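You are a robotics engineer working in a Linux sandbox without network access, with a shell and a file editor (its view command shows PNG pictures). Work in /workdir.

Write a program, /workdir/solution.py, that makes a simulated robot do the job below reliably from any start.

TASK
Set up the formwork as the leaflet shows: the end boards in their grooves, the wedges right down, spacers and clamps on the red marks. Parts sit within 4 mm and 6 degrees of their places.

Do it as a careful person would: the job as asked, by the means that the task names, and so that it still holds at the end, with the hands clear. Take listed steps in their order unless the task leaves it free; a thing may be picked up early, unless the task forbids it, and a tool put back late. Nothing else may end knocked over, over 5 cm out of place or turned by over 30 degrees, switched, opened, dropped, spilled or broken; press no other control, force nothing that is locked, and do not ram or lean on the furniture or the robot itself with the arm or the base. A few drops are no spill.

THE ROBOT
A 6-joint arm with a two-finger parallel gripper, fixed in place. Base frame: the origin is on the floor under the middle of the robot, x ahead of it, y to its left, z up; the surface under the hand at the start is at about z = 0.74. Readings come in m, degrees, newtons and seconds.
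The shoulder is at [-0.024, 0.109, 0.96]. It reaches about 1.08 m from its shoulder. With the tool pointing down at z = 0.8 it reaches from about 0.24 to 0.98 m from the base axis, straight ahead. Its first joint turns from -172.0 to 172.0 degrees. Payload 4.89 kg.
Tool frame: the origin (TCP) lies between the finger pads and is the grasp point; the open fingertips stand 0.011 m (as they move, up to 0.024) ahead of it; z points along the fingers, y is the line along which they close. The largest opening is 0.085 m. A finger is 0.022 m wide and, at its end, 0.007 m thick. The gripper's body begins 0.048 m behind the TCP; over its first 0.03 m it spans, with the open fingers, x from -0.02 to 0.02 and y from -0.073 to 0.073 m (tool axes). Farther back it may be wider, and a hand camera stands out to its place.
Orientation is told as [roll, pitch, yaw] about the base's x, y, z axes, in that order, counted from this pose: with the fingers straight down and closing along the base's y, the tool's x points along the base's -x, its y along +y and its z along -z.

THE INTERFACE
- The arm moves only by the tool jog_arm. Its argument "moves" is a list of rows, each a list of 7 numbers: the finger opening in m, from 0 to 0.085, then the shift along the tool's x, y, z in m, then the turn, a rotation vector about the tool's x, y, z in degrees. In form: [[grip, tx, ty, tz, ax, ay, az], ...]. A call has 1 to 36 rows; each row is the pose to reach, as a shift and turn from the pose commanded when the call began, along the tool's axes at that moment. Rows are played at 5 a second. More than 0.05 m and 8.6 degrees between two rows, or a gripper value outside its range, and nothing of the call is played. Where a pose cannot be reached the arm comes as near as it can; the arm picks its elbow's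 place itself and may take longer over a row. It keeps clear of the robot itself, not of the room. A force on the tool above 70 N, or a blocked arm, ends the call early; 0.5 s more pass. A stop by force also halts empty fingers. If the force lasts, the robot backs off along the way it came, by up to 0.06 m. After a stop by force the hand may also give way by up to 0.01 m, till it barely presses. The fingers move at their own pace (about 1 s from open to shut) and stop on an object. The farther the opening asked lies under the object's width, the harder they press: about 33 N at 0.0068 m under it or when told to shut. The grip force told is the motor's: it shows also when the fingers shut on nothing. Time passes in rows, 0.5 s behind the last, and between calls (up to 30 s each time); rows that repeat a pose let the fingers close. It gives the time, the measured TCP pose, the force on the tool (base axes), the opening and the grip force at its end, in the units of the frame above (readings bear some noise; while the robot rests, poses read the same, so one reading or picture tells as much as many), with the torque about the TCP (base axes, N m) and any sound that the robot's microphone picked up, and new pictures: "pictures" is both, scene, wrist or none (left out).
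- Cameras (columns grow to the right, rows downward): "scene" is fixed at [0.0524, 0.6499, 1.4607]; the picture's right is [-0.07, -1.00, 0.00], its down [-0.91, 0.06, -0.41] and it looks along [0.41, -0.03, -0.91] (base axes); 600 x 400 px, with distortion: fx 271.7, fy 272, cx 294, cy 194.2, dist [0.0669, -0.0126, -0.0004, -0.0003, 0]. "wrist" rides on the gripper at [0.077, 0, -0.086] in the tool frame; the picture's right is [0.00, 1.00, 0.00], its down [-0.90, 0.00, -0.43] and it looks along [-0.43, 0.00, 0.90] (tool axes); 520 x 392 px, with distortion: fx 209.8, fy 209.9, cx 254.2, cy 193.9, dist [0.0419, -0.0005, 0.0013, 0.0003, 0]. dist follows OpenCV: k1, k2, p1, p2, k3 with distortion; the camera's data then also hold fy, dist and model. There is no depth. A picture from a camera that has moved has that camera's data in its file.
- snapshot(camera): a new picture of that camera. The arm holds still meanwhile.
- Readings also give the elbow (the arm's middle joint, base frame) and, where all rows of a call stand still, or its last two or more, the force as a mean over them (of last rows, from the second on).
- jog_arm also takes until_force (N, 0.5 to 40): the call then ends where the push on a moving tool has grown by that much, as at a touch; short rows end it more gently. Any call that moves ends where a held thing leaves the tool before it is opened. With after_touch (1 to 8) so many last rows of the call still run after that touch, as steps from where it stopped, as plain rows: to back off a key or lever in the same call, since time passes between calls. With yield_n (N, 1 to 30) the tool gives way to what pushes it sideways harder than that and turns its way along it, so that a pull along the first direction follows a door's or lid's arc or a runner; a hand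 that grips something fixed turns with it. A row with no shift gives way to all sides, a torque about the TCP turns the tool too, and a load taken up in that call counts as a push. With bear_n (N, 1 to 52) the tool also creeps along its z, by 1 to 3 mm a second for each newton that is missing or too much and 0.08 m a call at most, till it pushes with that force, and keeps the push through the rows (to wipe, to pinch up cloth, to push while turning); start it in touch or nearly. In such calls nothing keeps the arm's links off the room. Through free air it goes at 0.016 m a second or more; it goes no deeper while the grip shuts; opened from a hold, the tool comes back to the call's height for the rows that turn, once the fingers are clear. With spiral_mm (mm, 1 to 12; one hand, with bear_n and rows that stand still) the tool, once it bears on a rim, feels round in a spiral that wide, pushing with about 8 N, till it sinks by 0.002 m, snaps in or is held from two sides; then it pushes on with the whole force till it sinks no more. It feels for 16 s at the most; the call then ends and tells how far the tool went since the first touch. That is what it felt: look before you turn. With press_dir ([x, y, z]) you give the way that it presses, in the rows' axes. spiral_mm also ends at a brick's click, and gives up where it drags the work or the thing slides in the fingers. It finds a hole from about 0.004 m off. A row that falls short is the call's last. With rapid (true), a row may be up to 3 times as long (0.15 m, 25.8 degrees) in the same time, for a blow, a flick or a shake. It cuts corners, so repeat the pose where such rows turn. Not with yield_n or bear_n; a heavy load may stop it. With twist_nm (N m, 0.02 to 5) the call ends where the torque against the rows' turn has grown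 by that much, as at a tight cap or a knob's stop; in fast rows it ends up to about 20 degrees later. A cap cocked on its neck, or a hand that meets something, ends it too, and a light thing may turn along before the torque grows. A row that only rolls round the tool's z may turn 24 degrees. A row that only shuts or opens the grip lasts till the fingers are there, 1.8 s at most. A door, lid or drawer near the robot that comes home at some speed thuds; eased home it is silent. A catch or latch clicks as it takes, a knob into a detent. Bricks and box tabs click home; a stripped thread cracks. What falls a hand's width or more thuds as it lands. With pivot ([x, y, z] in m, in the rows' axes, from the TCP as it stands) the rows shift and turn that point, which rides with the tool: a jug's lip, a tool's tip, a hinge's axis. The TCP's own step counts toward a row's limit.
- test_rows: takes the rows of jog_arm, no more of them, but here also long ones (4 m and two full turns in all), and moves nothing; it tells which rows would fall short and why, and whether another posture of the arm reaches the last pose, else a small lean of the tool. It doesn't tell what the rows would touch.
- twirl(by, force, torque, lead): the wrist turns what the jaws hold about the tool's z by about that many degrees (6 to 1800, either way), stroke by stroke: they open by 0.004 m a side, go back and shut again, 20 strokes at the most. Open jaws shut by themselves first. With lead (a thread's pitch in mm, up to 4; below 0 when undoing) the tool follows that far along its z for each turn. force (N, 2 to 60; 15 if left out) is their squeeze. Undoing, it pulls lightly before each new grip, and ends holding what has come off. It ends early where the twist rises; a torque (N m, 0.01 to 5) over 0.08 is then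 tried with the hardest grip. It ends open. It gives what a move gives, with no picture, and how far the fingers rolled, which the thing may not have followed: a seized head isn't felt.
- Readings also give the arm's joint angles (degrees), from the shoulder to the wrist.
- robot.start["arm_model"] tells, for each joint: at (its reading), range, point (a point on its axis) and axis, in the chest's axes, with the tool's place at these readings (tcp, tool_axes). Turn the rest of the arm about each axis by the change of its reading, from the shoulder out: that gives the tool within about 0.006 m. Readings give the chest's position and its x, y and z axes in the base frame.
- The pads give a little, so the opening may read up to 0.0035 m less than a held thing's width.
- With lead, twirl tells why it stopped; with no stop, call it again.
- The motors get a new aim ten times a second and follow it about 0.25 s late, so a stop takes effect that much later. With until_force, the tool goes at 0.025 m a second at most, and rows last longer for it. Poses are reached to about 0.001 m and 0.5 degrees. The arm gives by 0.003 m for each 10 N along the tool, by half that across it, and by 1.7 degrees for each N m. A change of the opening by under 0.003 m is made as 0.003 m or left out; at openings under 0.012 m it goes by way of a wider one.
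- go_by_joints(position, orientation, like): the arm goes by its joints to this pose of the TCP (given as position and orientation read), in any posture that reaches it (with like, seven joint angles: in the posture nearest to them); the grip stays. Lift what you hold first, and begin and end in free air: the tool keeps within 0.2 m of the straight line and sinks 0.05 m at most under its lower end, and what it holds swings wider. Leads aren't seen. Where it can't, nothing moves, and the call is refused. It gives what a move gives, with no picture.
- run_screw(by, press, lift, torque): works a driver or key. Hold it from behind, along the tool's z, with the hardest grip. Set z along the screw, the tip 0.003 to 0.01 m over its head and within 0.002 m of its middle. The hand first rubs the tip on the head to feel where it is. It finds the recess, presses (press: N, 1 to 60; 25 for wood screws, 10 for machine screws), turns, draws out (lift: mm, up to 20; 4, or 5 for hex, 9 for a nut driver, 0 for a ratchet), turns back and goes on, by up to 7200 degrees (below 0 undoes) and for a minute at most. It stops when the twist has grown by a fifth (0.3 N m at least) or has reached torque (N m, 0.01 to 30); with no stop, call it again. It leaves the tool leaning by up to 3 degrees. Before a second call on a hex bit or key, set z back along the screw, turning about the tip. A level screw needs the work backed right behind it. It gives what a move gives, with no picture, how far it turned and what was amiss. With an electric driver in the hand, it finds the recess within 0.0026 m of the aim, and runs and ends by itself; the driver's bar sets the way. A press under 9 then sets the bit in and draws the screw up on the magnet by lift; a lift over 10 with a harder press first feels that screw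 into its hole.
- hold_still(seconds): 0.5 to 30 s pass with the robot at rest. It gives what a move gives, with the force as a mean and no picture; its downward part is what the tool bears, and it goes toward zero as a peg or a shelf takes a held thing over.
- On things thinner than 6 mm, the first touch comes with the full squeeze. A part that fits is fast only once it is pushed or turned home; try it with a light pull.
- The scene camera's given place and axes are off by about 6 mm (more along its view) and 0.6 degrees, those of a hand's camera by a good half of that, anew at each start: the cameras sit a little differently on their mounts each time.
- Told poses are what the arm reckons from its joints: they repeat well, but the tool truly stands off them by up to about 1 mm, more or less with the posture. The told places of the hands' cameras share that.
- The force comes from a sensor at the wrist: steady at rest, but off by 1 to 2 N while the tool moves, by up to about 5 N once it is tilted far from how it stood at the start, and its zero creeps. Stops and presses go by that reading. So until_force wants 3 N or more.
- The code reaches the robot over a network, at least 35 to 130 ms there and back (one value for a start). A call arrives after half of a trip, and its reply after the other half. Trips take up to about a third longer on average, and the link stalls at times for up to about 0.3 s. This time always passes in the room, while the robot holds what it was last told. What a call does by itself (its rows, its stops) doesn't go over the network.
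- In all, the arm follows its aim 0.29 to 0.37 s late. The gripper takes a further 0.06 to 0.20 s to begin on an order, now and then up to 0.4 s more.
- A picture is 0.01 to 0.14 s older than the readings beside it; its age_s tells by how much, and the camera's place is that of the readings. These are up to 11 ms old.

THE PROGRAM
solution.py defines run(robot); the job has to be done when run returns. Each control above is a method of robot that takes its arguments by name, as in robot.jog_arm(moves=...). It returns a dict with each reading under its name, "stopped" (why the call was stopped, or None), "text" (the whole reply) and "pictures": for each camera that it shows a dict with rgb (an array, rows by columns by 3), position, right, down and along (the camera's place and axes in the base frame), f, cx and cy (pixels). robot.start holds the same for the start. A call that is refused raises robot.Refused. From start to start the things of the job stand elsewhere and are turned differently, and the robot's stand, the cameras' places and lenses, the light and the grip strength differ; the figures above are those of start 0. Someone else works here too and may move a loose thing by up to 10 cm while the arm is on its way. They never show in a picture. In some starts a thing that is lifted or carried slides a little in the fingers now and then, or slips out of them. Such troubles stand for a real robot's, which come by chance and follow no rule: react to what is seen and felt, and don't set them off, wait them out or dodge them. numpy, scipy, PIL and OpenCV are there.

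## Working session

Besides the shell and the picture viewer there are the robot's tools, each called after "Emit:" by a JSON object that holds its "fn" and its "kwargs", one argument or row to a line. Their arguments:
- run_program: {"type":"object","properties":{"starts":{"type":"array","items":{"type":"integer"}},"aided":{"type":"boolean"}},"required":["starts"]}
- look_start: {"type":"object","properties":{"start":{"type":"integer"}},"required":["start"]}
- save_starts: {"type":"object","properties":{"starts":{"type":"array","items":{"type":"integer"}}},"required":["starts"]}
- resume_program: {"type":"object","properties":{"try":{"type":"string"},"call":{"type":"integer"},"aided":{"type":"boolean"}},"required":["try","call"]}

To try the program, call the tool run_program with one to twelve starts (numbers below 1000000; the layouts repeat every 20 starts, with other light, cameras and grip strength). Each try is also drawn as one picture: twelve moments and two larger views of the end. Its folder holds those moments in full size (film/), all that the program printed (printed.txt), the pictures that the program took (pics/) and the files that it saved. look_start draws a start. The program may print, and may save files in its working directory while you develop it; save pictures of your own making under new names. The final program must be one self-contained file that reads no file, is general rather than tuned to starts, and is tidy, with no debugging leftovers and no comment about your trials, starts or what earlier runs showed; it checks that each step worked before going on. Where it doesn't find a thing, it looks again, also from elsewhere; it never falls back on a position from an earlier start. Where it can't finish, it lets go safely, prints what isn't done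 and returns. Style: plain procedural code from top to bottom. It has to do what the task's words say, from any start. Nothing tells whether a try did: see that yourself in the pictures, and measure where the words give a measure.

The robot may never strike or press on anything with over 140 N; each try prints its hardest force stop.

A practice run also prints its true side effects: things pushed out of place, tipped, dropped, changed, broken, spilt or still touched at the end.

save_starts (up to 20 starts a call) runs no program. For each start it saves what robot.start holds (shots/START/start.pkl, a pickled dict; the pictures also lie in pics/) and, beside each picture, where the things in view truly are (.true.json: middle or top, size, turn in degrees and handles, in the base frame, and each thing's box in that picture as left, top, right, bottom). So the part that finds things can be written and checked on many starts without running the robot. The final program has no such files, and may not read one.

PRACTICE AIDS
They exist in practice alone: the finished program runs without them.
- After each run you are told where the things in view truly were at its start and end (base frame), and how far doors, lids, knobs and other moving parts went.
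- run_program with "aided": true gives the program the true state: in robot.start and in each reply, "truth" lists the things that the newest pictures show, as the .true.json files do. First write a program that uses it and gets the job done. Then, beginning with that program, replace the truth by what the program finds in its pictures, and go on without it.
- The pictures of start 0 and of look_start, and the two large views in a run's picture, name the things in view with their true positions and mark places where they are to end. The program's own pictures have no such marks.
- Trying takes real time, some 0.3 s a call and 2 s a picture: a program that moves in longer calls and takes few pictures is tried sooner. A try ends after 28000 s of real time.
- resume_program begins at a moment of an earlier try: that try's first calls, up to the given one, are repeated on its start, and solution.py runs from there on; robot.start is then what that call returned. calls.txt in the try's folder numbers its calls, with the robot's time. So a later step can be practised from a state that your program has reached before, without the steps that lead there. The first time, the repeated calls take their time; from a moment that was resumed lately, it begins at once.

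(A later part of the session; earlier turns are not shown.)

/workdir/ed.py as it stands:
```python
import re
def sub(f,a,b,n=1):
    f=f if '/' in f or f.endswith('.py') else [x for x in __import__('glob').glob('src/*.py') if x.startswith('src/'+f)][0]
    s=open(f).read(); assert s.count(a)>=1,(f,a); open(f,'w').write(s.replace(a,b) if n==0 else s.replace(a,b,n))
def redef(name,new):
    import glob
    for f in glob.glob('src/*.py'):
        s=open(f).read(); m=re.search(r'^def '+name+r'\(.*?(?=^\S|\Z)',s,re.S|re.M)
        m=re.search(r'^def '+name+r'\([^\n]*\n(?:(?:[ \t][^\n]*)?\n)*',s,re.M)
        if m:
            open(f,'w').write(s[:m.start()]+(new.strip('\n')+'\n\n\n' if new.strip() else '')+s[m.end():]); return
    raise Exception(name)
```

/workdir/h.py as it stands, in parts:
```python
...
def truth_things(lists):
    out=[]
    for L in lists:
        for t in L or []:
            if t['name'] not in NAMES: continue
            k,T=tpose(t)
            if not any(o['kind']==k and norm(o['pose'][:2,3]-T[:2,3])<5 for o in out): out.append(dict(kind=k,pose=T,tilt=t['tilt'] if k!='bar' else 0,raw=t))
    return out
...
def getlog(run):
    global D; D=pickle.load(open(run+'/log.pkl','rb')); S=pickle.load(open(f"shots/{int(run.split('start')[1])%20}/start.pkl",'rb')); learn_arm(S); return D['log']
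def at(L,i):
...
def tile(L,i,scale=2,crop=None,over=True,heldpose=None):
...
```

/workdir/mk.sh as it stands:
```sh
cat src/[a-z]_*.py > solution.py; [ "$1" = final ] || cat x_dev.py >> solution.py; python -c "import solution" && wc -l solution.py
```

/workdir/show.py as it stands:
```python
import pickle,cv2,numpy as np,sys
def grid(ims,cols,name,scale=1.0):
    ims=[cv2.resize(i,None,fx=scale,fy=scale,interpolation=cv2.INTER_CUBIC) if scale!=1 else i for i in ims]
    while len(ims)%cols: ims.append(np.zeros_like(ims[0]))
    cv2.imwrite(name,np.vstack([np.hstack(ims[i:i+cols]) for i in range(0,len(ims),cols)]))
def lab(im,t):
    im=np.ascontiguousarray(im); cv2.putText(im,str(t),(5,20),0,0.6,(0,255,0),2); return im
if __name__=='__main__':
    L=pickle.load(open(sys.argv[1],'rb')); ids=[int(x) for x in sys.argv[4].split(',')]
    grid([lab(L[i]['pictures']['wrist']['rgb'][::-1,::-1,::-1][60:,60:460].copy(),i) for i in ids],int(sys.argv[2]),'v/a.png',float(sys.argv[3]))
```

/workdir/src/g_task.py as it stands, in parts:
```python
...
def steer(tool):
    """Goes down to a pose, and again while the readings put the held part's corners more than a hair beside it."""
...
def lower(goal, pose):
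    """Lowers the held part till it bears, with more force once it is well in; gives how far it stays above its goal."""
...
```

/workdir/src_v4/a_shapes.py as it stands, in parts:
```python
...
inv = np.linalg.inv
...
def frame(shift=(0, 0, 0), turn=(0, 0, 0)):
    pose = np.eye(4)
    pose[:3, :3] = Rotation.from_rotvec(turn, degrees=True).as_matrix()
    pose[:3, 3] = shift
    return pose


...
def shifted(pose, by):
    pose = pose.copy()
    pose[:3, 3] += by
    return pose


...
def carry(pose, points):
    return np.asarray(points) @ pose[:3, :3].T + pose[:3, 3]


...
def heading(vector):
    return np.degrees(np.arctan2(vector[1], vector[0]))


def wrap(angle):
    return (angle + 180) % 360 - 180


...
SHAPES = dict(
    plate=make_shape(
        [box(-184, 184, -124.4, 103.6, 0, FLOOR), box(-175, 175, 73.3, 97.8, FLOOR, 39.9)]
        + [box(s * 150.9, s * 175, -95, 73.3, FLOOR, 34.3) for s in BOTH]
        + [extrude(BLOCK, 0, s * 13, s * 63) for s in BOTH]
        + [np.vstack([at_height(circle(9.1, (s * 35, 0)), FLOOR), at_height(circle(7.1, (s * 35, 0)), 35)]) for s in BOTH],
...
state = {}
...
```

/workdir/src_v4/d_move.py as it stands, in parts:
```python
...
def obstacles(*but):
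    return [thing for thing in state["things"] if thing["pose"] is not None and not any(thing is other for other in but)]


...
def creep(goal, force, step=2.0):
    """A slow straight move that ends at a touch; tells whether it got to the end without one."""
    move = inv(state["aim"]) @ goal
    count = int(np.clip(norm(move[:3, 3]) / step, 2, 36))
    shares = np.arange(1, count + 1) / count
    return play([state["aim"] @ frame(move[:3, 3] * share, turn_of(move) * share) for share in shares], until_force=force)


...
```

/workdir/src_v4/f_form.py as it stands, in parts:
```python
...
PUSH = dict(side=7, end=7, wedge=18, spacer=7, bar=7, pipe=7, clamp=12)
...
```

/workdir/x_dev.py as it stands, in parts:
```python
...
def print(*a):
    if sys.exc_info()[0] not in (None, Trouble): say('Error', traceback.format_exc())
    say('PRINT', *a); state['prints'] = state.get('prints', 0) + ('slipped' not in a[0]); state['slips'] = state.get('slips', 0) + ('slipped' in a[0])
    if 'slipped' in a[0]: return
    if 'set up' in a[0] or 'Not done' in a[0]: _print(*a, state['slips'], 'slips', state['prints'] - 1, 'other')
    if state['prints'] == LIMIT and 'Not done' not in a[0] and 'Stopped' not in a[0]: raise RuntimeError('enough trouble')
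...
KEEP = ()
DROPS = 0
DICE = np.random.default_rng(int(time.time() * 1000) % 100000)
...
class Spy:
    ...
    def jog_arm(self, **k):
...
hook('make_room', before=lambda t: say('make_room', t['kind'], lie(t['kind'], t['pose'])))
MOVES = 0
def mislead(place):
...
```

```bash
cd /workdir && sed -n 1,18p runs/021_start78/trace.txt | cut -c1-150 | grep -v "^      "; cat > t42.py <<'E'
exec(open('h.py').read())
L=getlog('runs/021_start78')
for i in list(range(26,38))+[50,51,52,53,54]:
    e=L[i]; at(L,i); P=state['plate']['pose']
    T=truth_things([e['truth']])
    s=''
    for t in T:
        if t['kind'] in('side','end'):
            l=inv(P)@frame(np.array(t['raw']['centre'])*1000,(0,0,t['raw']['yaw']))
            if abs(l[0,3])<160 and abs(l[1,3])<90: s+=f" {t['kind']}{l[:3,3]}y{wrap(heading(l[:3,0]))%90:.1f} t{t['raw']['tilt']:.1f}"
    h=state['held']
    if h: s+=' | held '+str(carry(inv(P)@state['tool']@h['pose'],SHAPES[h['thing']['kind']]['middle']))
    s+=' | est '+' '.join(str((inv(P)@t['pose'])[:2,3]) for t in obstacles() if t['place'] and t['kind']=='side')
    print(i,s)
cv2.imwrite('v/a.png',np.vstack([np.hstack([tile(L,i,2,(100,420,40,290)) for i in r]) for r in ((28,33),(36,52))]))
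E
python t42.py
```

```text
[50 c13 p6] search 2s 
[82 c33 p16] search 47s lacking []
[82 c33 p16] === fill ('side', 1)
[82 c33 p16] take side [-215.2   79.2   35. ] up[0.0, 0.0, 1.0] cost 0.5 grasp [-0.   0.  72.3] slant 0 20.8 36.8
[130 c40 p17]   taken 20.9 41.5 [-0.4 -0.2 -2.8]
[137 c44 p19]   lined [ 0.2 -0.   0. ] goal ('side', 1) slant 0
[139 c45 p19]   steer 1 [-0.2  0.4 -0.5][ 0.2 -0.2  0.2]
[142 c46 p19]   lower 0.3 [ 0.1 -0.3  0.3][-0.2  0.1  0. ] [-1.2 -0.2 -1.8]
[153 c52 p21]   inspect side ('side', 1) [ 0.1 -0.1  0. ][-0.  0.  0.]
[153 c52 p21] === fill ('side', -1)
[153 c52 p21] take side [-274.7    4.1   34.7] up[-0.0, -0.0, 1.0] cost 0.6 grasp [ 0.  -0.  72.3] slant 0 20.8 36.8
[167 c59 p22]   taken 20.9 41.9 [-0.2 -0.1 -2.8]
[175 c63 p24]   lined [0.1 0.  0. ] goal ('side', -1) slant 0
[177 c64 p24]   steer 1 [ 0.3 -0.   0.2][ 0.3 -0.1 -0.2]
[180 c65 p24]   lower 0.4 [-0.2 -0.6  0.4][-0.2  0.1 -0.2] [-0.9 -0.1 -1.8]
[191 c71 p26]   inspect side ('side', -1) [-0.1 -2.4 -0. ][-0.   0.  -0.2]
[191 c71 p26] === fill ('end', 1)
26  side[ 0.86 62.93 55.38]y0.1 t0.0 side[  1.04 -65.07  55.5 ]y0.1 t0.0 | est [-0.08 62.67] [ -0.1  -64.95]
27  side[ 0.86 62.93 55.38]y0.1 t0.0 end[124.88   0.21 167.51]y0.1 t1.0 side[  1.04 -65.07  55.5 ]y0.1 t0.0 | held [124.66  -1.23 167.82] | est [-0.08 62.67] [ -0.1  -64.95]
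28  side[ 0.86 62.93 55.38]y0.1 t0.0 end[124.9   -0.81 137.51]y0.1 t1.0 side[  1.04 -65.07  55.5 ]y0.1 t0.0 | held [124.59  -1.46 138.28] | est [-0.08 62.67] [ -0.1  -64.95]
29  side[ 0.86 62.93 55.38]y0.1 t0.0 end[125.95  -0.89  55.51]y0.1 t0.0 side[  1.04 -65.07  55.5 ]y0.1 t0.0 | est [-0.08 62.67] [ -0.1  -64.95]
30  side[ 0.86 62.93 55.38]y0.1 t0.0 end[125.95  -0.89  55.51]y0.1 t0.0 side[  1.04 -65.07  55.5 ]y0.1 t0.0 | est [-0.08 62.67] [ -0.1  -64.95]
31  side[ 0.86 62.93 55.38]y0.1 t0.0 end[125.95  -0.89  55.51]y0.1 t0.0 side[  1.04 -65.07  55.5 ]y0.1 t0.0 | est [-0.3  62.66] [  0.01 -64.91]
32  side[ 0.86 62.93 55.38]y0.1 t0.0 end[125.95  -0.89  55.51]y0.1 t0.0 side[  1.04 -65.07  55.5 ]y0.1 t0.0 end[-124.12   -0.13  167.36]y0.1 t0.0 | held [-125.07   -0.75  167.55] | est [-0.3  62.66] [  0.01 -64.91]
33  side[ 0.86 62.93 55.38]y0.1 t0.0 end[125.95  -0.89  55.51]y0.1 t0.0 side[  1.04 -65.07  55.5 ]y0.1 t0.0 end[-124.1    -0.16  138.36]y0.1 t0.0 | held [-125.05   -0.87  138.37] | est [-0.3  62.66] [  0.01 -64.91]
34  side[ 0.86 62.93 55.38]y0.1 t0.0 end[125.95  -0.89  55.51]y0.1 t0.0 side[  1.04 -65.07  55.5 ]y0.1 t0.0 end[-124.1    -1.16  138.36]y0.1 t0.0 | held [-125.2    -0.42  138.01] | est [-0.3  62.66] [  0.01 -64.91]
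35  side[ 0.86 62.93 55.38]y0.1 t0.0 end[125.95  -0.89  55.51]y0.1 t0.0 side[  1.04 -65.07  55.5 ]y0.1 t0.0 end[-123.1    -1.16  138.36]y0.1 t1.0 | held [-124.35   -1.35  137.31] | est [-0.3  62.66] [  0.01 -64.91]
36  side[ 0.86 62.93 55.38]y0.1 t0.0 end[125.95  -0.89  55.51]y0.1 t0.0 side[  1.04 -65.07  55.5 ]y0.1 t0.0 end[-124.1    -1.16  138.36]y0.1 t1.0 | held [-125.47   -1.18  137.67] | est [-0.3  62.66] [  0.01 -64.91]
37  side[-0.14 62.93 55.37]y0.1 t0.0 end[125.95  -0.89  55.51]y0.1 t0.0 side[  1.04 -65.07  55.5 ]y0.1 t0.0 end[-125.1    -1.16  139.36]y0.1 t1.0 | held [-125.75   -0.84  138.41] | est [-0.3  62.66] [  0.01 -64.91]
50  side[ 0.86 62.93 55.38]y0.1 t0.0 end[125.95  -0.89  55.51]y0.1 t0.0 side[  1.04 -65.07  55.5 ]y0.1 t0.0 | est [ 0.39 62.65] [  0.58 -64.82]
51  side[ 0.86 62.93 55.38]y0.1 t0.0 end[125.95  -0.89  55.51]y0.1 t0.0 side[  1.04 -65.07  55.5 ]y0.1 t0.0 end[-123.12   -1.13  167.36]y0.1 t1.0 | held [-124.07   -1.21  168.31] | est [ 0.39 62.65] [  0.58 -64.82]
52  side[ 0.86 62.93 55.38]y0.1 t0.0 end[125.95  -0.89  55.51]y0.1 t0.0 side[  1.04 -65.07  55.5 ]y0.1 t0.0 end[-123.1    -1.16  138.36]y0.1 t0.0 | held [-123.91   -1.76  137.7 ] | est [ 0.39 62.65] [  0.58 -64.82]
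53  side[ 0.86 62.93 55.38]y0.1 t0.0 end[125.95  -0.89  55.51]y0.1 t0.0 side[  1.04 -65.07  55.5 ]y0.1 t0.0 end[-124.05   -1.24   55.36]y0.1 t0.0 | est [ 0.39 62.65] [  0.58 -64.82]
54  side[ 0.86 62.93 55.38]y0.1 t0.0 end[125.95  -0.89  55.51]y0.1 t0.0 side[  1.04 -65.07  55.5 ]y0.1 t0.0 end[-124.05   -1.24   55.36]y0.1 t0.0 | est [ 0.39 62.65] [  0.58 -64.82]
```

View /workdir/v/a.png

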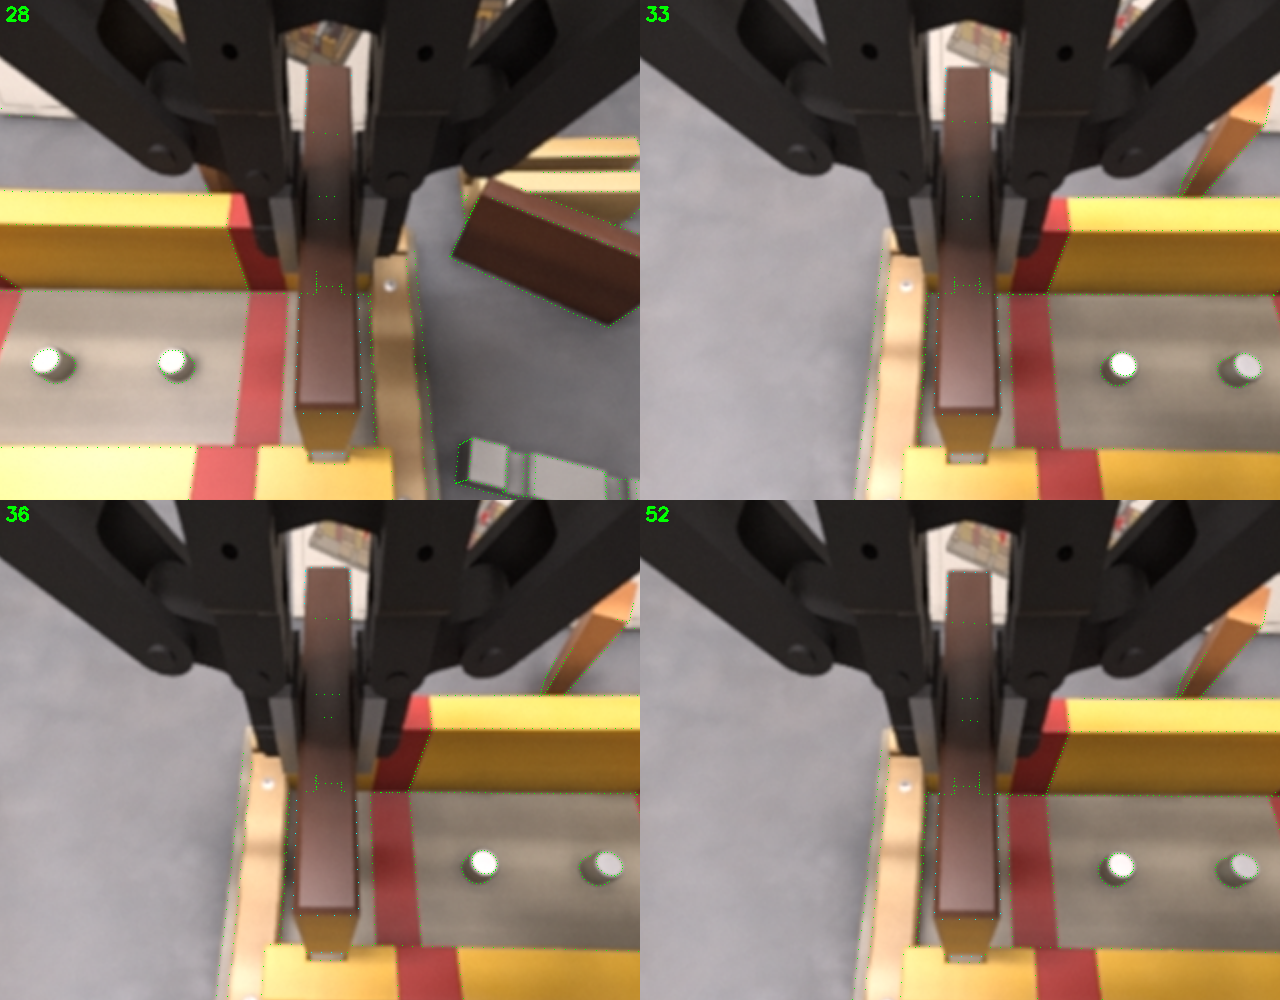

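```bash
cd /workdir && for f in runs/01[4-9]_*/trace.txt runs/021*/trace.txt; do awk -v f=$f '/lined/{g=$0; sub(/.*goal /,"",g)} / lower /{ h=$5; if (h>3) print f, g, $5, substr($0, index($0,"] [")+1)}' $f | sed 's/runs\///; s/\/trace.txt//; s/ slant [0-9]*//; s/  */ /g' | awk '{n=split($0,a,"["); print $1,$2,$3,$4,"["a[n]}'; done | grep "('" | cut -c1-90 | head -70; grep -n "" runs/021_start78/calls.txt | sed -n 103,107p; ls runs/021_start78
```

```text
015_start43 ('wedge', 1) 3.5 [-2.3 -0.4 12.2]
015_start43 ('spacer', 1) 64.3 [ 0. 0.9 -1. ]
015_start43 ('spacer', 1) 60.2 [-0.5 1.6 -0.7]
015_start43 ('spacer', 1) 38.7 [-1.9 2.7 0.8]
015_start43 ('spacer', 1) 21.2 [-0.9 1.9 1.2]
015_start43 ('spacer', 1) 22.1 [-1.2 1.5 1.7]
015_start43 ('spacer', 1) 21.1 [0.1 1.6 2. ]
015_start43 ('spacer', 1) 21.2 [-0.5 2.1 1.4]
015_start43 ('spacer', 1) 21.1 [-0.4 0.5 2.2]
015_start43 ('spacer', 1) 20.4 [-0.3 1.1 1.3]
015_start43 ('spacer', 1) 21.6 [-0.5 2.1 1.7]
015_start43 ('spacer', 1) 21.7 [-0.1 1.2 2.2]
015_start43 ('spacer', 1) 21.4 [-0.2 1.9 1.7]
015_start43 ('spacer', 1) 20.8 [-0.3 0.9 2.9]
015_start43 ('spacer', 1) 69.1 [0.1 1.1 1.2]
015_start43 ('spacer', 1) 21.7 [-0.1 1.5 1.8]
015_start43 ('spacer', 1) 20.8 [0. 1.4 2.1]
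015_start43 ('spacer', 1) 21.1 [-0.3 1.6 1.3]
015_start43 ('spacer', 1) 20.8 [-0.6 1.5 2.2]
015_start43 ('spacer', 1) 68.1 [-0.2 0.9 -0.1]
015_start43 ('spacer', 1) 21.6 [-0.7 1.9 2. ]
015_start43 ('spacer', 1) 21.2 [-0.3 0.8 1.8]
015_start43 ('spacer', 1) 69.5 [0.9 0.7 1.4]
015_start43 ('spacer', 1) 21.2 [0.1 0.8 1.4]
015_start43 ('spacer', 1) 20.9 [-0.4 1. 1.6]
015_start43 ('spacer', 1) 21.8 [-0.1 1.4 1.5]
015_start43 ('spacer', 1) 21.3 [0. 1. 1.6]
015_start43 ('spacer', 1) 21.4 [0.5 1. 1.7]
015_start43 ('spacer', 1) 20.9 [-0.2 1.6 1.3]
015_start43 ('spacer', 1) 69.1 [-0.7 0. -0.6]
015_start43 ('spacer', 1) 21.2 [-0.8 1. 1.6]
015_start43 ('spacer', 1) 20.6 [-0.3 1. 1.8]
015_start43 ('spacer', 1) 69.7 [ 0.5 0.2 -0.8]
015_start43 ('spacer', 1) 20.6 [-0.1 1.1 1.5]
015_start43 ('spacer', 1) 20.2 [-0.4 -0.1 1.8]
015_start43 ('spacer', 1) 20.9 [-0.3 1. 1.6]
015_start48 ('side', -1) 22.4 [-0.3 0.4 0.3]
015_start48 ('end', -1) 66.0 [-0.3 -0.4 -1.1]
015_start48 ('end', -1) 66.4 [ 0.2 0.2 -1.1]
015_start54 ('side', -1) 15.6 [ 0.2 -0.3 -1.9]
015_start54 ('side', -1) 14.1 [-0.4 -0.1 -1.8]
015_start54 ('side', -1) 13.3 [ 0.1 -0.6 -2.2]
015_start54 ('side', -1) 11.4 [-0.1 -0.2 -1.9]
015_start54 ('side', -1) 12.1 [-0.2 -0.4 -1.9]
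015_start54 ('spacer', 1) 8.0 [-0.4 -0.7 0.5]
015_start54 ('side', -1) 12.2 [-0.5 -0.2 -1.8]
015_start57 ('end', -1) 21.4 [ 0.1 -0.2 1.6]
015_start59 ('pipe', 1) 24.5 [-0.6 -1.2 1.9]
017_start64 ('side', -1) 7.7 [-0.1 1. -1.7]
017_start70 ('end', 1) 66.1 [ 1.4 -0.6 -1.8]
017_start70 ('end', 1) 67.7 [ 1.1 0. -0.7]
018_start73 ('end', 1) 67.0 [ 0.3 -0.7 -1.6]
018_start73 ('end', -1) 67.4 [ 0.4 -0.8 -1.4]
018_start73 ('end', -1) 68.3 [ 0.6 -0.2 -0.9]
018_start75 ('end', -1) 5.1 [0.7 0.1 1.3]
018_start75 ('pipe', -1) 15.9 [-0.9 -1. 2. ]
018_start75 ('pipe', -1) 15.3 [-1.2 -0.8 1.9]
018_start75 ('pipe', -1) 15.6 [-0.8 -0.9 1.6]
018_start75 ('pipe', -1) 15.7 [-1.1 -1. 2.3]
018_start76 ('side', -1) 11.6 [ 3.8 -0.3 -2.3]
018_start76 ('side', -1) 12.1 [ 3.1 -0.8 -1.7]
018_start76 ('side', -1) 15.0 [ 3.6 0.9 -3. ]
018_start76 ('side', -1) 9.9 [ 2.9 1. -0.6]
018_start77 ('pipe', 1) 21.7 [-0.7 -0.2 0.2]
018_start78 ('end', 1) 3.6 [-1. 0.1 1.1]
018_start78 ('end', 1) 66.1 [-1.2 0.1 -0.3]
018_start78 ('end', 1) 68.1 [-1.5 -0.3 -1.5]
021_start332 ('spacer', 1) 68.8 [-1.2 0.6 -1.5]
021_start332 ('spacer', 1) 69.4 [-0.6 0.3 0.3]
021_start332 ('spacer', 1) 69.3 [-1.1 -0.1 -0.5]
103:103 257.4 s jog_arm
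104:104 258.9 s jog_arm
105:105 261.1 s jog_arm
106:106 262.4 s jog_arm
107:107 263.5 s jog_arm
calls.txt
film
film.png
log.pkl
pics
printed.txt
solution.py
trace.txt
```

```bash
cd /workdir && cat > solution.py <<'E'
def run(robot):
    print(robot.start["position"], robot.start["force"])
    for n in (6, 20):
        r = robot.jog_arm(moves=[[0, 0, 0, 0.001 * (k + 1), 0, 0, 0] for k in range(n)], until_force=4)
        print(r["position"], r["force"], r["stopped"])
E
```

```text
(no output)
```

Emit:
{"fn": "resume_program", "kwargs": {
  "try": "021_start78",
  "call": 105,
  "aided": true
}}

```text
start 78: the program ran to its end; ended at 268 s after 2 calls; force stops 0; side effects: form end2 is still touched; picture: runs/022_start78/film.png
truly, at the start (base frame, m): side board middle [0.699, 0.375, 0.775], turned -175.0 degrees; end board middle [0.614, -0.085, 0.775], turned 9.0 degrees; oak wedge middle [0.772, 0.113, 0.782], turned -24.0 degrees; bar spacer middle [0.435, 0.045, 0.753], turned 63.0 degrees; reinforcing bar middle [0.581, 0.563, 0.757], turned -76.0 degrees; duct pipe middle [0.451, -0.056, 0.775], turned 60.0 degrees; form clamp middle [0.62, -0.225, 0.761], turned -93.0 degrees; side board middle [0.625, 0.435, 0.775], turned -3.0 degrees; end board middle [0.693, -0.108, 0.775], turned -29.0 degrees; oak wedge middle [0.87, -0.15, 0.782], turned 123.0 degrees; bar spacer middle [0.557, -0.091, 0.753], turned -103.0 degrees; reinforcing bar middle [0.591, 0.523, 0.757], turned -76.0 degrees; duct pipe middle [0.619, -0.416, 0.775], turned 21.0 degrees; form clamp middle [0.502, -0.317, 0.761], turned 61.0 degrees
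truly, at the end (base frame, m): side board middle [0.683, 0.16, 0.796], turned -90.0 degrees; end board middle [0.619, 0.035, 0.796], turned 90.0 degrees; oak wedge middle [0.772, 0.113, 0.782], turned -24.0 degrees; bar spacer middle [0.435, 0.045, 0.753], turned 63.0 degrees; reinforcing bar middle [0.581, 0.563, 0.757], turned -76.0 degrees; duct pipe middle [0.451, -0.056, 0.775], turned 60.0 degrees; form clamp middle [0.62, -0.225, 0.761], turned -93.0 degrees; side board middle [0.555, 0.16, 0.796], turned 90.0 degrees; end board middle [0.619, 0.285, 0.838], turned -90.0 degrees; oak wedge middle [0.87, -0.15, 0.782], turned 123.0 degrees; bar spacer middle [0.557, -0.091, 0.753], turned -103.0 degrees; reinforcing bar middle [0.591, 0.523, 0.757], turned -76.0 degrees; duct pipe middle [0.619, -0.416, 0.775], turned 21.0 degrees; form clamp middle [0.502, -0.317, 0.761], turned 61.0 degrees; bar rack middle [0.586, 0.543, 0.75], turned -76.0 degrees; leaflet middle [0.936, 0.103, 0.873], turned -93.0 degrees
[0.6198, 0.2857, 0.9019] [-0.6, 0.0, -0.5]
[0.6196, 0.2861, 0.8957] [-0.8, 0.2, -0.4] None
[0.6192, 0.2858, 0.8753] [-0.6, 0.3, -0.1] None
```

```bash
cd /workdir && cat > /tmp/e.py <<'E'
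from ed import *
redef('lower','''def lower(goal, pose):
    """Lowers the held part till it bears, with more force once it is well in; gives how far it stays above its goal."""
    tool, way = pose @ inv(state["held"]["pose"]), goal["way"]
    if goal["place"]:
        steer(shifted(tool, way * min(goal["hover"] - 4, goal["entry"] + 8)))
    bottom = shifted(tool, -way * min(3, goal["spare"]))
    through = creep(bottom, 4)
    # A part that has only grazed a rim goes on freely.
    if not through and state["tool"][2, 3] > tool[2, 3] + 9 and creep(shifted(state["aim"], -6 * way), 4, 1):
        through = creep(bottom, 4)
    if through and goal["spare"]:
        creep(shifted(tool, -way * goal["spare"]), 4, 1.5)
    if 1.5 < state["tool"][2, 3] - tool[2, 3] < goal["entry"] - 9:
        creep(shifted(tool, -2 * way), PUSH[state["held"]["thing"]["kind"]], 1.5)
    return state["tool"][2, 3] - tool[2, 3]
''')
E
PYTHONPATH=. python /tmp/e.py; sed -i 's/^DROPS = 0/DROPS = 2/; s/^MOVES = 0/MOVES = 1/' x_dev.py; sh mk.sh
```

```text
2029 solution.py
```

Emit:
{"fn": "run_program", "kwargs": {
  "starts": [307,80,81,82,83,84,85,86],
  "aided": true
}}

```text
start 307: the program ran to its end; ended at 703 s after 245 calls; force stops 0; side effects: none; picture: runs/023_start307/film.png
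truly, at the start (base frame, m): side board middle [0.274, 0.717, 0.775], turned -133.0 degrees; end board middle [0.664, 0.388, 0.775], turned 36.0 degrees; oak wedge middle [0.682, 0.629, 0.782], turned 30.0 degrees; bar spacer middle [0.439, 0.296, 0.753], turned 79.0 degrees; reinforcing bar middle [0.14, 0.858, 0.757], turned -29.0 degrees; duct pipe middle [0.563, 0.311, 0.775], turned 160.0 degrees; form clamp middle [0.875, 0.365, 0.761], turned -63.0 degrees; side board middle [0.405, 0.774, 0.775], turned 43.0 degrees; end board middle [0.754, 0.422, 0.775], turned 36.0 degrees; oak wedge middle [0.834, 0.447, 0.788], turned -43.0 degrees; bar spacer middle [0.7, 0.278, 0.753], turned -139.0 degrees; reinforcing bar middle [0.176, 0.838, 0.757], turned -29.0 degrees; duct pipe middle [0.914, 0.487, 0.775], turned -22.0 degrees; form clamp middle [0.669, 0.16, 0.761], turned -37.0 degrees
truly, at the end (base frame, m): side board middle [0.457, 0.542, 0.796], turned 135.0 degrees; end board middle [0.412, 0.674, 0.796], turned 135.0 degrees; oak wedge middle [0.471, 0.503, 0.804], turned 135.0 degrees; bar spacer middle [0.439, 0.296, 0.753], turned 79.0 degrees; duct pipe middle [0.563, 0.311, 0.775], turned 160.0 degrees; form clamp middle [0.875, 0.365, 0.761], turned -63.0 degrees; side board middle [0.545, 0.631, 0.796], turned -45.0 degrees; end board middle [0.59, 0.498, 0.796], turned 135.0 degrees; oak wedge middle [0.501, 0.585, 0.768], turned -11.0 degrees; bar spacer middle [0.7, 0.278, 0.753], turned -139.0 degrees; duct pipe middle [0.914, 0.487, 0.775], turned -22.0 degrees; form clamp middle [0.669, 0.16, 0.761], turned -37.0 degrees; leaflet middle [0.772, 0.738, 0.873], turned -44.0 degrees; wedge stand middle [0.809, 0.471, 0.758], turned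 -43.0 degrees; bar rack middle [0.158, 0.848, 0.75], turned -29.0 degrees
^^^^^^^^^^^^^^^^^^^^^^^^^^^^^^
RuntimeError: enough trouble

start 80: the program ran to its end; ended at 891 s after 371 calls; force stops 0; side effects: none; picture: runs/023_start80/film.png
truly, at the start (base frame, m): side board middle [0.273, 0.756, 0.775], turned 45.0 degrees; end board middle [0.61, 0.39, 0.775], turned 23.0 degrees; oak wedge middle [0.669, 0.561, 0.782], turned 147.0 degrees; bar spacer middle [0.455, 0.18, 0.753], turned 57.0 degrees; reinforcing bar middle [0.149, 0.889, 0.757], turned -52.0 degrees; duct pipe middle [0.554, 0.341, 0.775], turned 18.0 degrees; form clamp middle [0.687, 0.277, 0.761], turned -42.0 degrees; side board middle [0.344, 0.895, 0.775], turned 48.0 degrees; end board middle [0.645, 0.45, 0.775], turned 47.0 degrees; oak wedge middle [0.878, 0.571, 0.782], turned -133.0 degrees; bar spacer middle [0.469, 0.353, 0.753], turned -40.0 degrees; reinforcing bar middle [0.174, 0.856, 0.757], turned -52.0 degrees; duct pipe middle [0.738, 0.143, 0.775], turned 109.0 degrees; form clamp middle [0.741, 0.269, 0.761], turned -48.0 degrees
truly, at the end (base frame, m): side board middle [0.475, 0.631, 0.796], turned -45.0 degrees; end board middle [0.342, 0.674, 0.796], turned -45.0 degrees; oak wedge middle [0.401, 0.502, 0.804], turned 135.0 degrees; bar spacer middle [0.493, 0.525, 0.774], turned 45.0 degrees; reinforcing bar middle [0.414, 0.569, 0.783], turned 45.0 degrees; duct pipe middle [0.456, 0.562, 0.796], turned 36.0 degrees; form clamp middle [0.371, 0.646, 0.824], turned -45.0 degrees; side board middle [0.387, 0.543, 0.796], turned 135.0 degrees; end board middle [0.519, 0.499, 0.796], turned 135.0 degrees; oak wedge middle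 [0.346, 0.557, 0.804], turned -45.0 degrees; bar spacer middle [0.372, 0.646, 0.774], turned 43.0 degrees; reinforcing bar middle [0.449, 0.604, 0.783], turned 45.0 degrees; duct pipe middle [0.406, 0.612, 0.796], turned 148.0 degrees; form clamp middle [0.491, 0.527, 0.824], turned -45.0 degrees; leaflet middle [0.663, 0.779, 0.873], turned -42.0 degrees; bar rack middle [0.161, 0.873, 0.75], turned -53.0 degrees
The formwork is set up. 1 slips 1 other

start 81: the program ran to its end; ended at 1195 s after 471 calls; force stops 0; side effects: none; picture: runs/023_start81/film.png
truly, at the start (base frame, m): side board middle [0.599, 0.136, 0.775], turned 169.0 degrees; end board middle [0.551, -0.336, 0.775], turned 3.0 degrees; oak wedge middle [0.747, -0.252, 0.782], turned 29.0 degrees; bar spacer middle [0.367, -0.351, 0.753], turned -39.0 degrees; reinforcing bar middle [0.54, 0.361, 0.757], turned -75.0 degrees; duct pipe middle [0.811, -0.287, 0.775], turned 147.0 degrees; form clamp middle [0.63, -0.473, 0.761], turned -83.0 degrees; side board middle [0.641, 0.229, 0.775], turned 3.0 degrees; end board middle [0.68, -0.333, 0.775], turned -6.0 degrees; oak wedge middle [0.788, -0.431, 0.788], turned -95.0 degrees; bar spacer middle [0.491, -0.296, 0.753], turned -66.0 degrees; reinforcing bar middle [0.55, 0.322, 0.757], turned -75.0 degrees; duct pipe middle [0.422, -0.509, 0.775], turned -42.0 degrees; form clamp middle [0.662, -0.569, 0.761], turned -86.0 degrees; leaflet middle [0.944, 0.038, 0.873], turned -84.0 degrees
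truly, at the end (base frame, m): side board middle [0.558, -0.089, 0.796], turned 90.0 degrees; end board middle [0.62, -0.214, 0.796], turned 90.0 degrees; oak wedge middle [0.539, -0.128, 0.804], turned 90.0 degrees; bar spacer middle [0.621, -0.176, 0.774], turned 0.0 degrees; reinforcing bar middle [0.645, -0.09, 0.783], turned -180.0 degrees; duct pipe middle [0.62, -0.055, 0.796], turned 156.0 degrees; form clamp middle [0.62, -0.005, 0.824], turned -90.0 degrees; side board middle [0.682, -0.089, 0.796], turned -90.0 degrees; end board middle [0.619, 0.036, 0.796], turned 90.0 degrees; oak wedge middle [0.539, -0.052, 0.804], turned -90.0 degrees; bar spacer middle [0.62, -0.003, 0.774], turned 0.0 degrees; reinforcing bar middle [0.596, -0.088, 0.783], turned -180.0 degrees; duct pipe middle [0.62, -0.125, 0.796], turned -1.0 degrees; form clamp middle [0.62, -0.175, 0.824], turned -90.0 degrees; leaflet middle [0.944, 0.038, 0.873], turned -84.0 degrees; wedge stand middle [0.791, -0.397, 0.758], turned -95.0 degrees
The formwork is set up. 2 slips 1 other

start 82: the program ran to its end; ended at 1019 s after 412 calls; force stops 0; side effects: none; picture: runs/023_start82/film.png
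truly, at the start (base frame, m): side board middle [0.245, 0.725, 0.775], turned -132.0 degrees; end board middle [0.678, 0.395, 0.775], turned 48.0 degrees; oak wedge middle [0.622, 0.62, 0.782], turned -165.0 degrees; bar spacer middle [0.486, 0.282, 0.753], turned 177.0 degrees; reinforcing bar middle [0.061, 0.831, 0.757], turned -20.0 degrees; duct pipe middle [0.816, 0.549, 0.775], turned 17.0 degrees; form clamp middle [0.608, 0.295, 0.761], turned -47.0 degrees; side board middle [0.245, 0.846, 0.775], turned 47.0 degrees; end board middle [0.697, 0.434, 0.775], turned 54.0 degrees; oak wedge middle [0.769, 0.456, 0.788], turned -50.0 degrees; bar spacer middle [0.566, 0.377, 0.753], turned -5.0 degrees; reinforcing bar middle [0.099, 0.818, 0.757], turned -20.0 degrees; duct pipe middle [0.77, 0.307, 0.775], turned 125.0 degrees; form clamp middle [0.717, 0.153, 0.761], turned -5.0 degrees
truly, at the end (base frame, m): side board middle [0.476, 0.631, 0.796], turned -45.0 degrees; end board middle [0.52, 0.498, 0.796], turned 135.0 degrees; oak wedge middle [0.347, 0.557, 0.804], turned 135.0 degrees; bar spacer middle [0.493, 0.526, 0.774], turned -135.0 degrees; reinforcing bar middle [0.413, 0.57, 0.783], turned 45.0 degrees; duct pipe middle [0.407, 0.612, 0.796], turned 41.0 degrees; form clamp middle [0.492, 0.527, 0.824], turned -45.0 degrees; side board middle [0.387, 0.542, 0.796], turned 135.0 degrees; end board middle [0.343, 0.674, 0.796], turned 135.0 degrees; oak wedge middle [0.401, 0.503, 0.804], turned -45.0 degrees; bar spacer middle [0.371, 0.649, 0.774], turned 45.0 degrees; reinforcing bar middle [0.449, 0.606, 0.783], turned 45.0 degrees; duct pipe middle [0.456, 0.562, 0.796], turned 151.0 degrees; form clamp middle [0.371, 0.647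, 0.824], turned -45.0 degrees; leaflet middle [0.609, 0.831, 0.873], turned -43.0 degrees; wedge stand middle [0.747, 0.482, 0.758], turned -50.0 degrees
The formwork is set up. 2 slips 1 other

start 83: the program ran to its end; ended at 1536 s after 555 calls; force stops 0; side effects: none; picture: runs/023_start83/film.png
truly, at the start (base frame, m): side board middle [0.336, 0.698, 0.775], turned -132.0 degrees; end board middle [0.703, 0.32, 0.775], turned 47.0 degrees; oak wedge middle [0.832, 0.436, 0.788], turned -21.0 degrees; bar spacer middle [0.626, 0.158, 0.753], turned 128.0 degrees; reinforcing bar middle [0.228, 0.812, 0.757], turned -61.0 degrees; duct pipe middle [0.765, 0.487, 0.775], turned 77.0 degrees; form clamp middle [0.767, 0.224, 0.761], turned -46.0 degrees; side board middle [0.308, 0.746, 0.775], turned 45.0 degrees; end board middle [0.76, 0.36, 0.775], turned 62.0 degrees; oak wedge middle [0.895, 0.411, 0.788], turned -21.0 degrees; bar spacer middle [0.647, 0.311, 0.753], turned 134.0 degrees; reinforcing bar middle [0.247, 0.776, 0.757], turned -61.0 degrees; duct pipe middle [0.858, 0.192, 0.775], turned -14.0 degrees; form clamp middle [0.791, 0.084, 0.761], turned -48.0 degrees
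truly, at the end (base frame, m): side board middle [0.457, 0.473, 0.796], turned -45.0 degrees; end board middle [0.413, 0.605, 0.796], turned 135.0 degrees; oak wedge middle [0.472, 0.432, 0.804], turned 135.0 degrees; bar spacer middle [0.563, 0.455, 0.774], turned -135.0 degrees; reinforcing bar middle [0.484, 0.499, 0.783], turned -135.0 degrees; duct pipe middle [0.526, 0.491, 0.796], turned 82.0 degrees; form clamp middle [0.562, 0.456, 0.824], turned -45.0 degrees; side board middle [0.546, 0.561, 0.796], turned 135.0 degrees; end board middle [0.59, 0.428, 0.796], turned 135.0 degrees; oak wedge middle [0.418, 0.486, 0.804], turned 135.0 degrees; bar spacer middle [0.443, 0.574, 0.774], turned -135.0 degrees; reinforcing bar middle [0.52, 0.533, 0.783], turned -135.0 degrees; duct pipe middle [0.477, 0.541, 0.796], turned 30.0 degrees; form clamp middle [0.442, 0.576, 0.824], turned -45.0 degrees; leaflet middle [0.736, 0.766, 0.873], turned -43.0 degrees; bar rack middle [0.238, 0.794, 0.75], turned -62.0 degrees
The formwork is set up. 3 slips 1 other

start 84: the program ran to its end; ended at 1382 s after 535 calls; force stops 0; side effects: none; picture: runs/023_start84/film.png
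truly, at the start (base frame, m): side board middle [0.686, 0.375, 0.775], turned 176.0 degrees; end board middle [0.648, -0.135, 0.775], turned 7.0 degrees; oak wedge middle [0.861, -0.168, 0.782], turned -66.0 degrees; bar spacer middle [0.434, -0.141, 0.753], turned -139.0 degrees; reinforcing bar middle [0.555, 0.608, 0.757], turned -87.0 degrees; duct pipe middle [0.64, -0.353, 0.775], turned -173.0 degrees; form clamp middle [0.673, -0.25, 0.761], turned -91.0 degrees; side board middle [0.664, 0.459, 0.775], turned 5.0 degrees; end board middle [0.735, -0.123, 0.775], turned -9.0 degrees; oak wedge middle [0.799, -0.15, 0.788], turned -89.0 degrees; bar spacer middle [0.593, -0.077, 0.753], turned 103.0 degrees; reinforcing bar middle [0.557, 0.567, 0.757], turned -87.0 degrees; duct pipe middle [0.861, -0.23, 0.775], turned 173.0 degrees; form clamp middle [0.595, -0.299, 0.761], turned -88.0 degrees; wedge stand middle [0.798, -0.116, 0.758], turned -89.0 degrees
truly, at the end (base frame, m): side board middle [0.683, 0.16, 0.796], turned -90.0 degrees; end board middle [0.621, 0.035, 0.796], turned 90.0 degrees; oak wedge middle [0.54, 0.198, 0.804], turned -90.0 degrees; bar spacer middle [0.62, 0.247, 0.774], turned 180.0 degrees; reinforcing bar middle [0.595, 0.159, 0.783], turned 0.0 degrees; duct pipe middle [0.62, 0.195, 0.796], turned -136.0 degrees; form clamp middle [0.62, 0.245, 0.824], turned -90.0 degrees; side board middle [0.558, 0.16, 0.796], turned 90.0 degrees; end board middle [0.62, 0.285, 0.796], turned -90.0 degrees; oak wedge middle [0.54, 0.121, 0.804], turned -90.0 degrees; bar spacer middle [0.62, 0.072, 0.774], turned 180.0 degrees; reinforcing bar middle [0.644, 0.16, 0.783], turned 0.0 degrees; duct pipe middle [0.62, 0.125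, 0.796], turned -162.0 degrees; form clamp middle [0.621, 0.075, 0.824], turned -90.0 degrees; leaflet middle [0.96, 0.158, 0.873], turned -87.0 degrees; wedge stand middle [0.798, -0.116, 0.758], turned -89.0 degrees
The formwork is set up. 5 slips 1 other

start 85: the program ran to its end; ended at 1015 s after 392 calls; force stops 0; side effects: none; picture: runs/023_start85/film.png
truly, at the start (base frame, m): side board middle [0.253, 0.564, 0.775], turned -130.0 degrees; end board middle [0.681, 0.318, 0.775], turned 35.0 degrees; oak wedge middle [0.668, 0.462, 0.782], turned -147.0 degrees; bar spacer middle [0.472, 0.15, 0.753], turned 149.0 degrees; reinforcing bar middle [0.1, 0.746, 0.757], turned -23.0 degrees; duct pipe middle [0.903, 0.268, 0.775], turned -93.0 degrees; form clamp middle [0.733, 0.137, 0.761], turned 152.0 degrees; side board middle [0.288, 0.729, 0.775], turned 57.0 degrees; end board middle [0.732, 0.345, 0.775], turned 51.0 degrees; oak wedge middle [0.82, 0.339, 0.788], turned -43.0 degrees; bar spacer middle [0.67, 0.237, 0.753], turned -68.0 degrees; reinforcing bar middle [0.138, 0.73, 0.757], turned -23.0 degrees; duct pipe middle [0.826, 0.25, 0.775], turned -135.0 degrees; form clamp middle [0.805, 0.065, 0.761], turned -67.0 degrees; wedge stand middle [0.795, 0.362, 0.758], turned -43.0 degrees
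truly, at the end (base frame, m): side board middle [0.423, 0.437, 0.796], turned 135.0 degrees; end board middle [0.378, 0.568, 0.796], turned 135.0 degrees; oak wedge middle [0.383, 0.45, 0.804], turned -45.0 degrees; bar spacer middle [0.528, 0.42, 0.774], turned -135.0 degrees; reinforcing bar middle [0.449, 0.463, 0.783], turned -135.0 degrees; duct pipe middle [0.491, 0.456, 0.796], turned -75.0 degrees; form clamp middle [0.406, 0.541, 0.824], turned 135.0 degrees; side board middle [0.511, 0.525, 0.796], turned -45.0 degrees; end board middle [0.556, 0.392, 0.796], turned 135.0 degrees; oak wedge middle [0.437, 0.397, 0.804], turned -45.0 degrees; bar spacer middle [0.405, 0.541, 0.774], turned 45.0 degrees; reinforcing bar middle [0.486, 0.497, 0.783], turned -135.0 degrees; duct pipe middle [0.442, 0.506, 0.796], turned -120.0 degrees; form clamp middle [0.527, 0.42, 0.824], turned -45.0 degrees; leaflet middle [0.744, 0.632, 0.873], turned -45.0 degrees; wedge stand middle [0.795, 0.362, 0.758], turned -43.0 degrees
The formwork is set up. 1 slips 1 other

start 86: the program ran to its end; ended at 1133 s after 440 calls; force stops 0; side effects: none; picture: runs/023_start86/film.png
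truly, at the start (base frame, m): side board middle [0.397, 0.658, 0.775], turned 53.0 degrees; end board middle [0.731, 0.309, 0.775], turned 43.0 degrees; oak wedge middle [0.674, 0.545, 0.782], turned -17.0 degrees; bar spacer middle [0.656, 0.179, 0.753], turned -31.0 degrees; reinforcing bar middle [0.245, 0.828, 0.757], turned -34.0 degrees; duct pipe middle [0.474, 0.186, 0.775], turned -10.0 degrees; form clamp middle [0.782, 0.17, 0.761], turned -33.0 degrees; side board middle [0.349, 0.743, 0.775], turned 46.0 degrees; end board middle [0.83, 0.324, 0.775], turned 57.0 degrees; oak wedge middle [0.914, 0.35, 0.788], turned -41.0 degrees; bar spacer middle [0.678, 0.246, 0.753], turned -60.0 degrees; reinforcing bar middle [0.279, 0.805, 0.757], turned -34.0 degrees; duct pipe middle [0.953, 0.239, 0.775], turned -114.0 degrees; form clamp middle [0.813, 0.077, 0.761], turned -46.0 degrees
truly, at the end (base frame, m): side board middle [0.582, 0.525, 0.796], turned -45.0 degrees; end board middle [0.45, 0.57, 0.796], turned 135.0 degrees; oak wedge middle [0.506, 0.398, 0.804], turned 135.0 degrees; bar spacer middle [0.598, 0.42, 0.774], turned 45.0 degrees; reinforcing bar middle [0.52, 0.464, 0.783], turned -135.0 degrees; duct pipe middle [0.562, 0.456, 0.796], turned 19.0 degrees; form clamp middle [0.477, 0.541, 0.824], turned -45.0 degrees; side board middle [0.493, 0.436, 0.796], turned 135.0 degrees; end board middle [0.626, 0.393, 0.796], turned 135.0 degrees; oak wedge middle [0.453, 0.451, 0.804], turned 135.0 degrees; bar spacer middle [0.478, 0.542, 0.774], turned 45.0 degrees; reinforcing bar middle [0.555, 0.498, 0.783], turned -135.0 degrees; duct pipe middle [0.513, 0.506, 0.796], turned -96.0 degrees; form clamp middle [0.598, 0.421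, 0.824], turned -45.0 degrees; leaflet middle [0.777, 0.681, 0.873], turned -40.0 degrees; bar rack middle [0.262, 0.816, 0.75], turned -33.0 degrees
The formwork is set up. 2 slips 1 other
```

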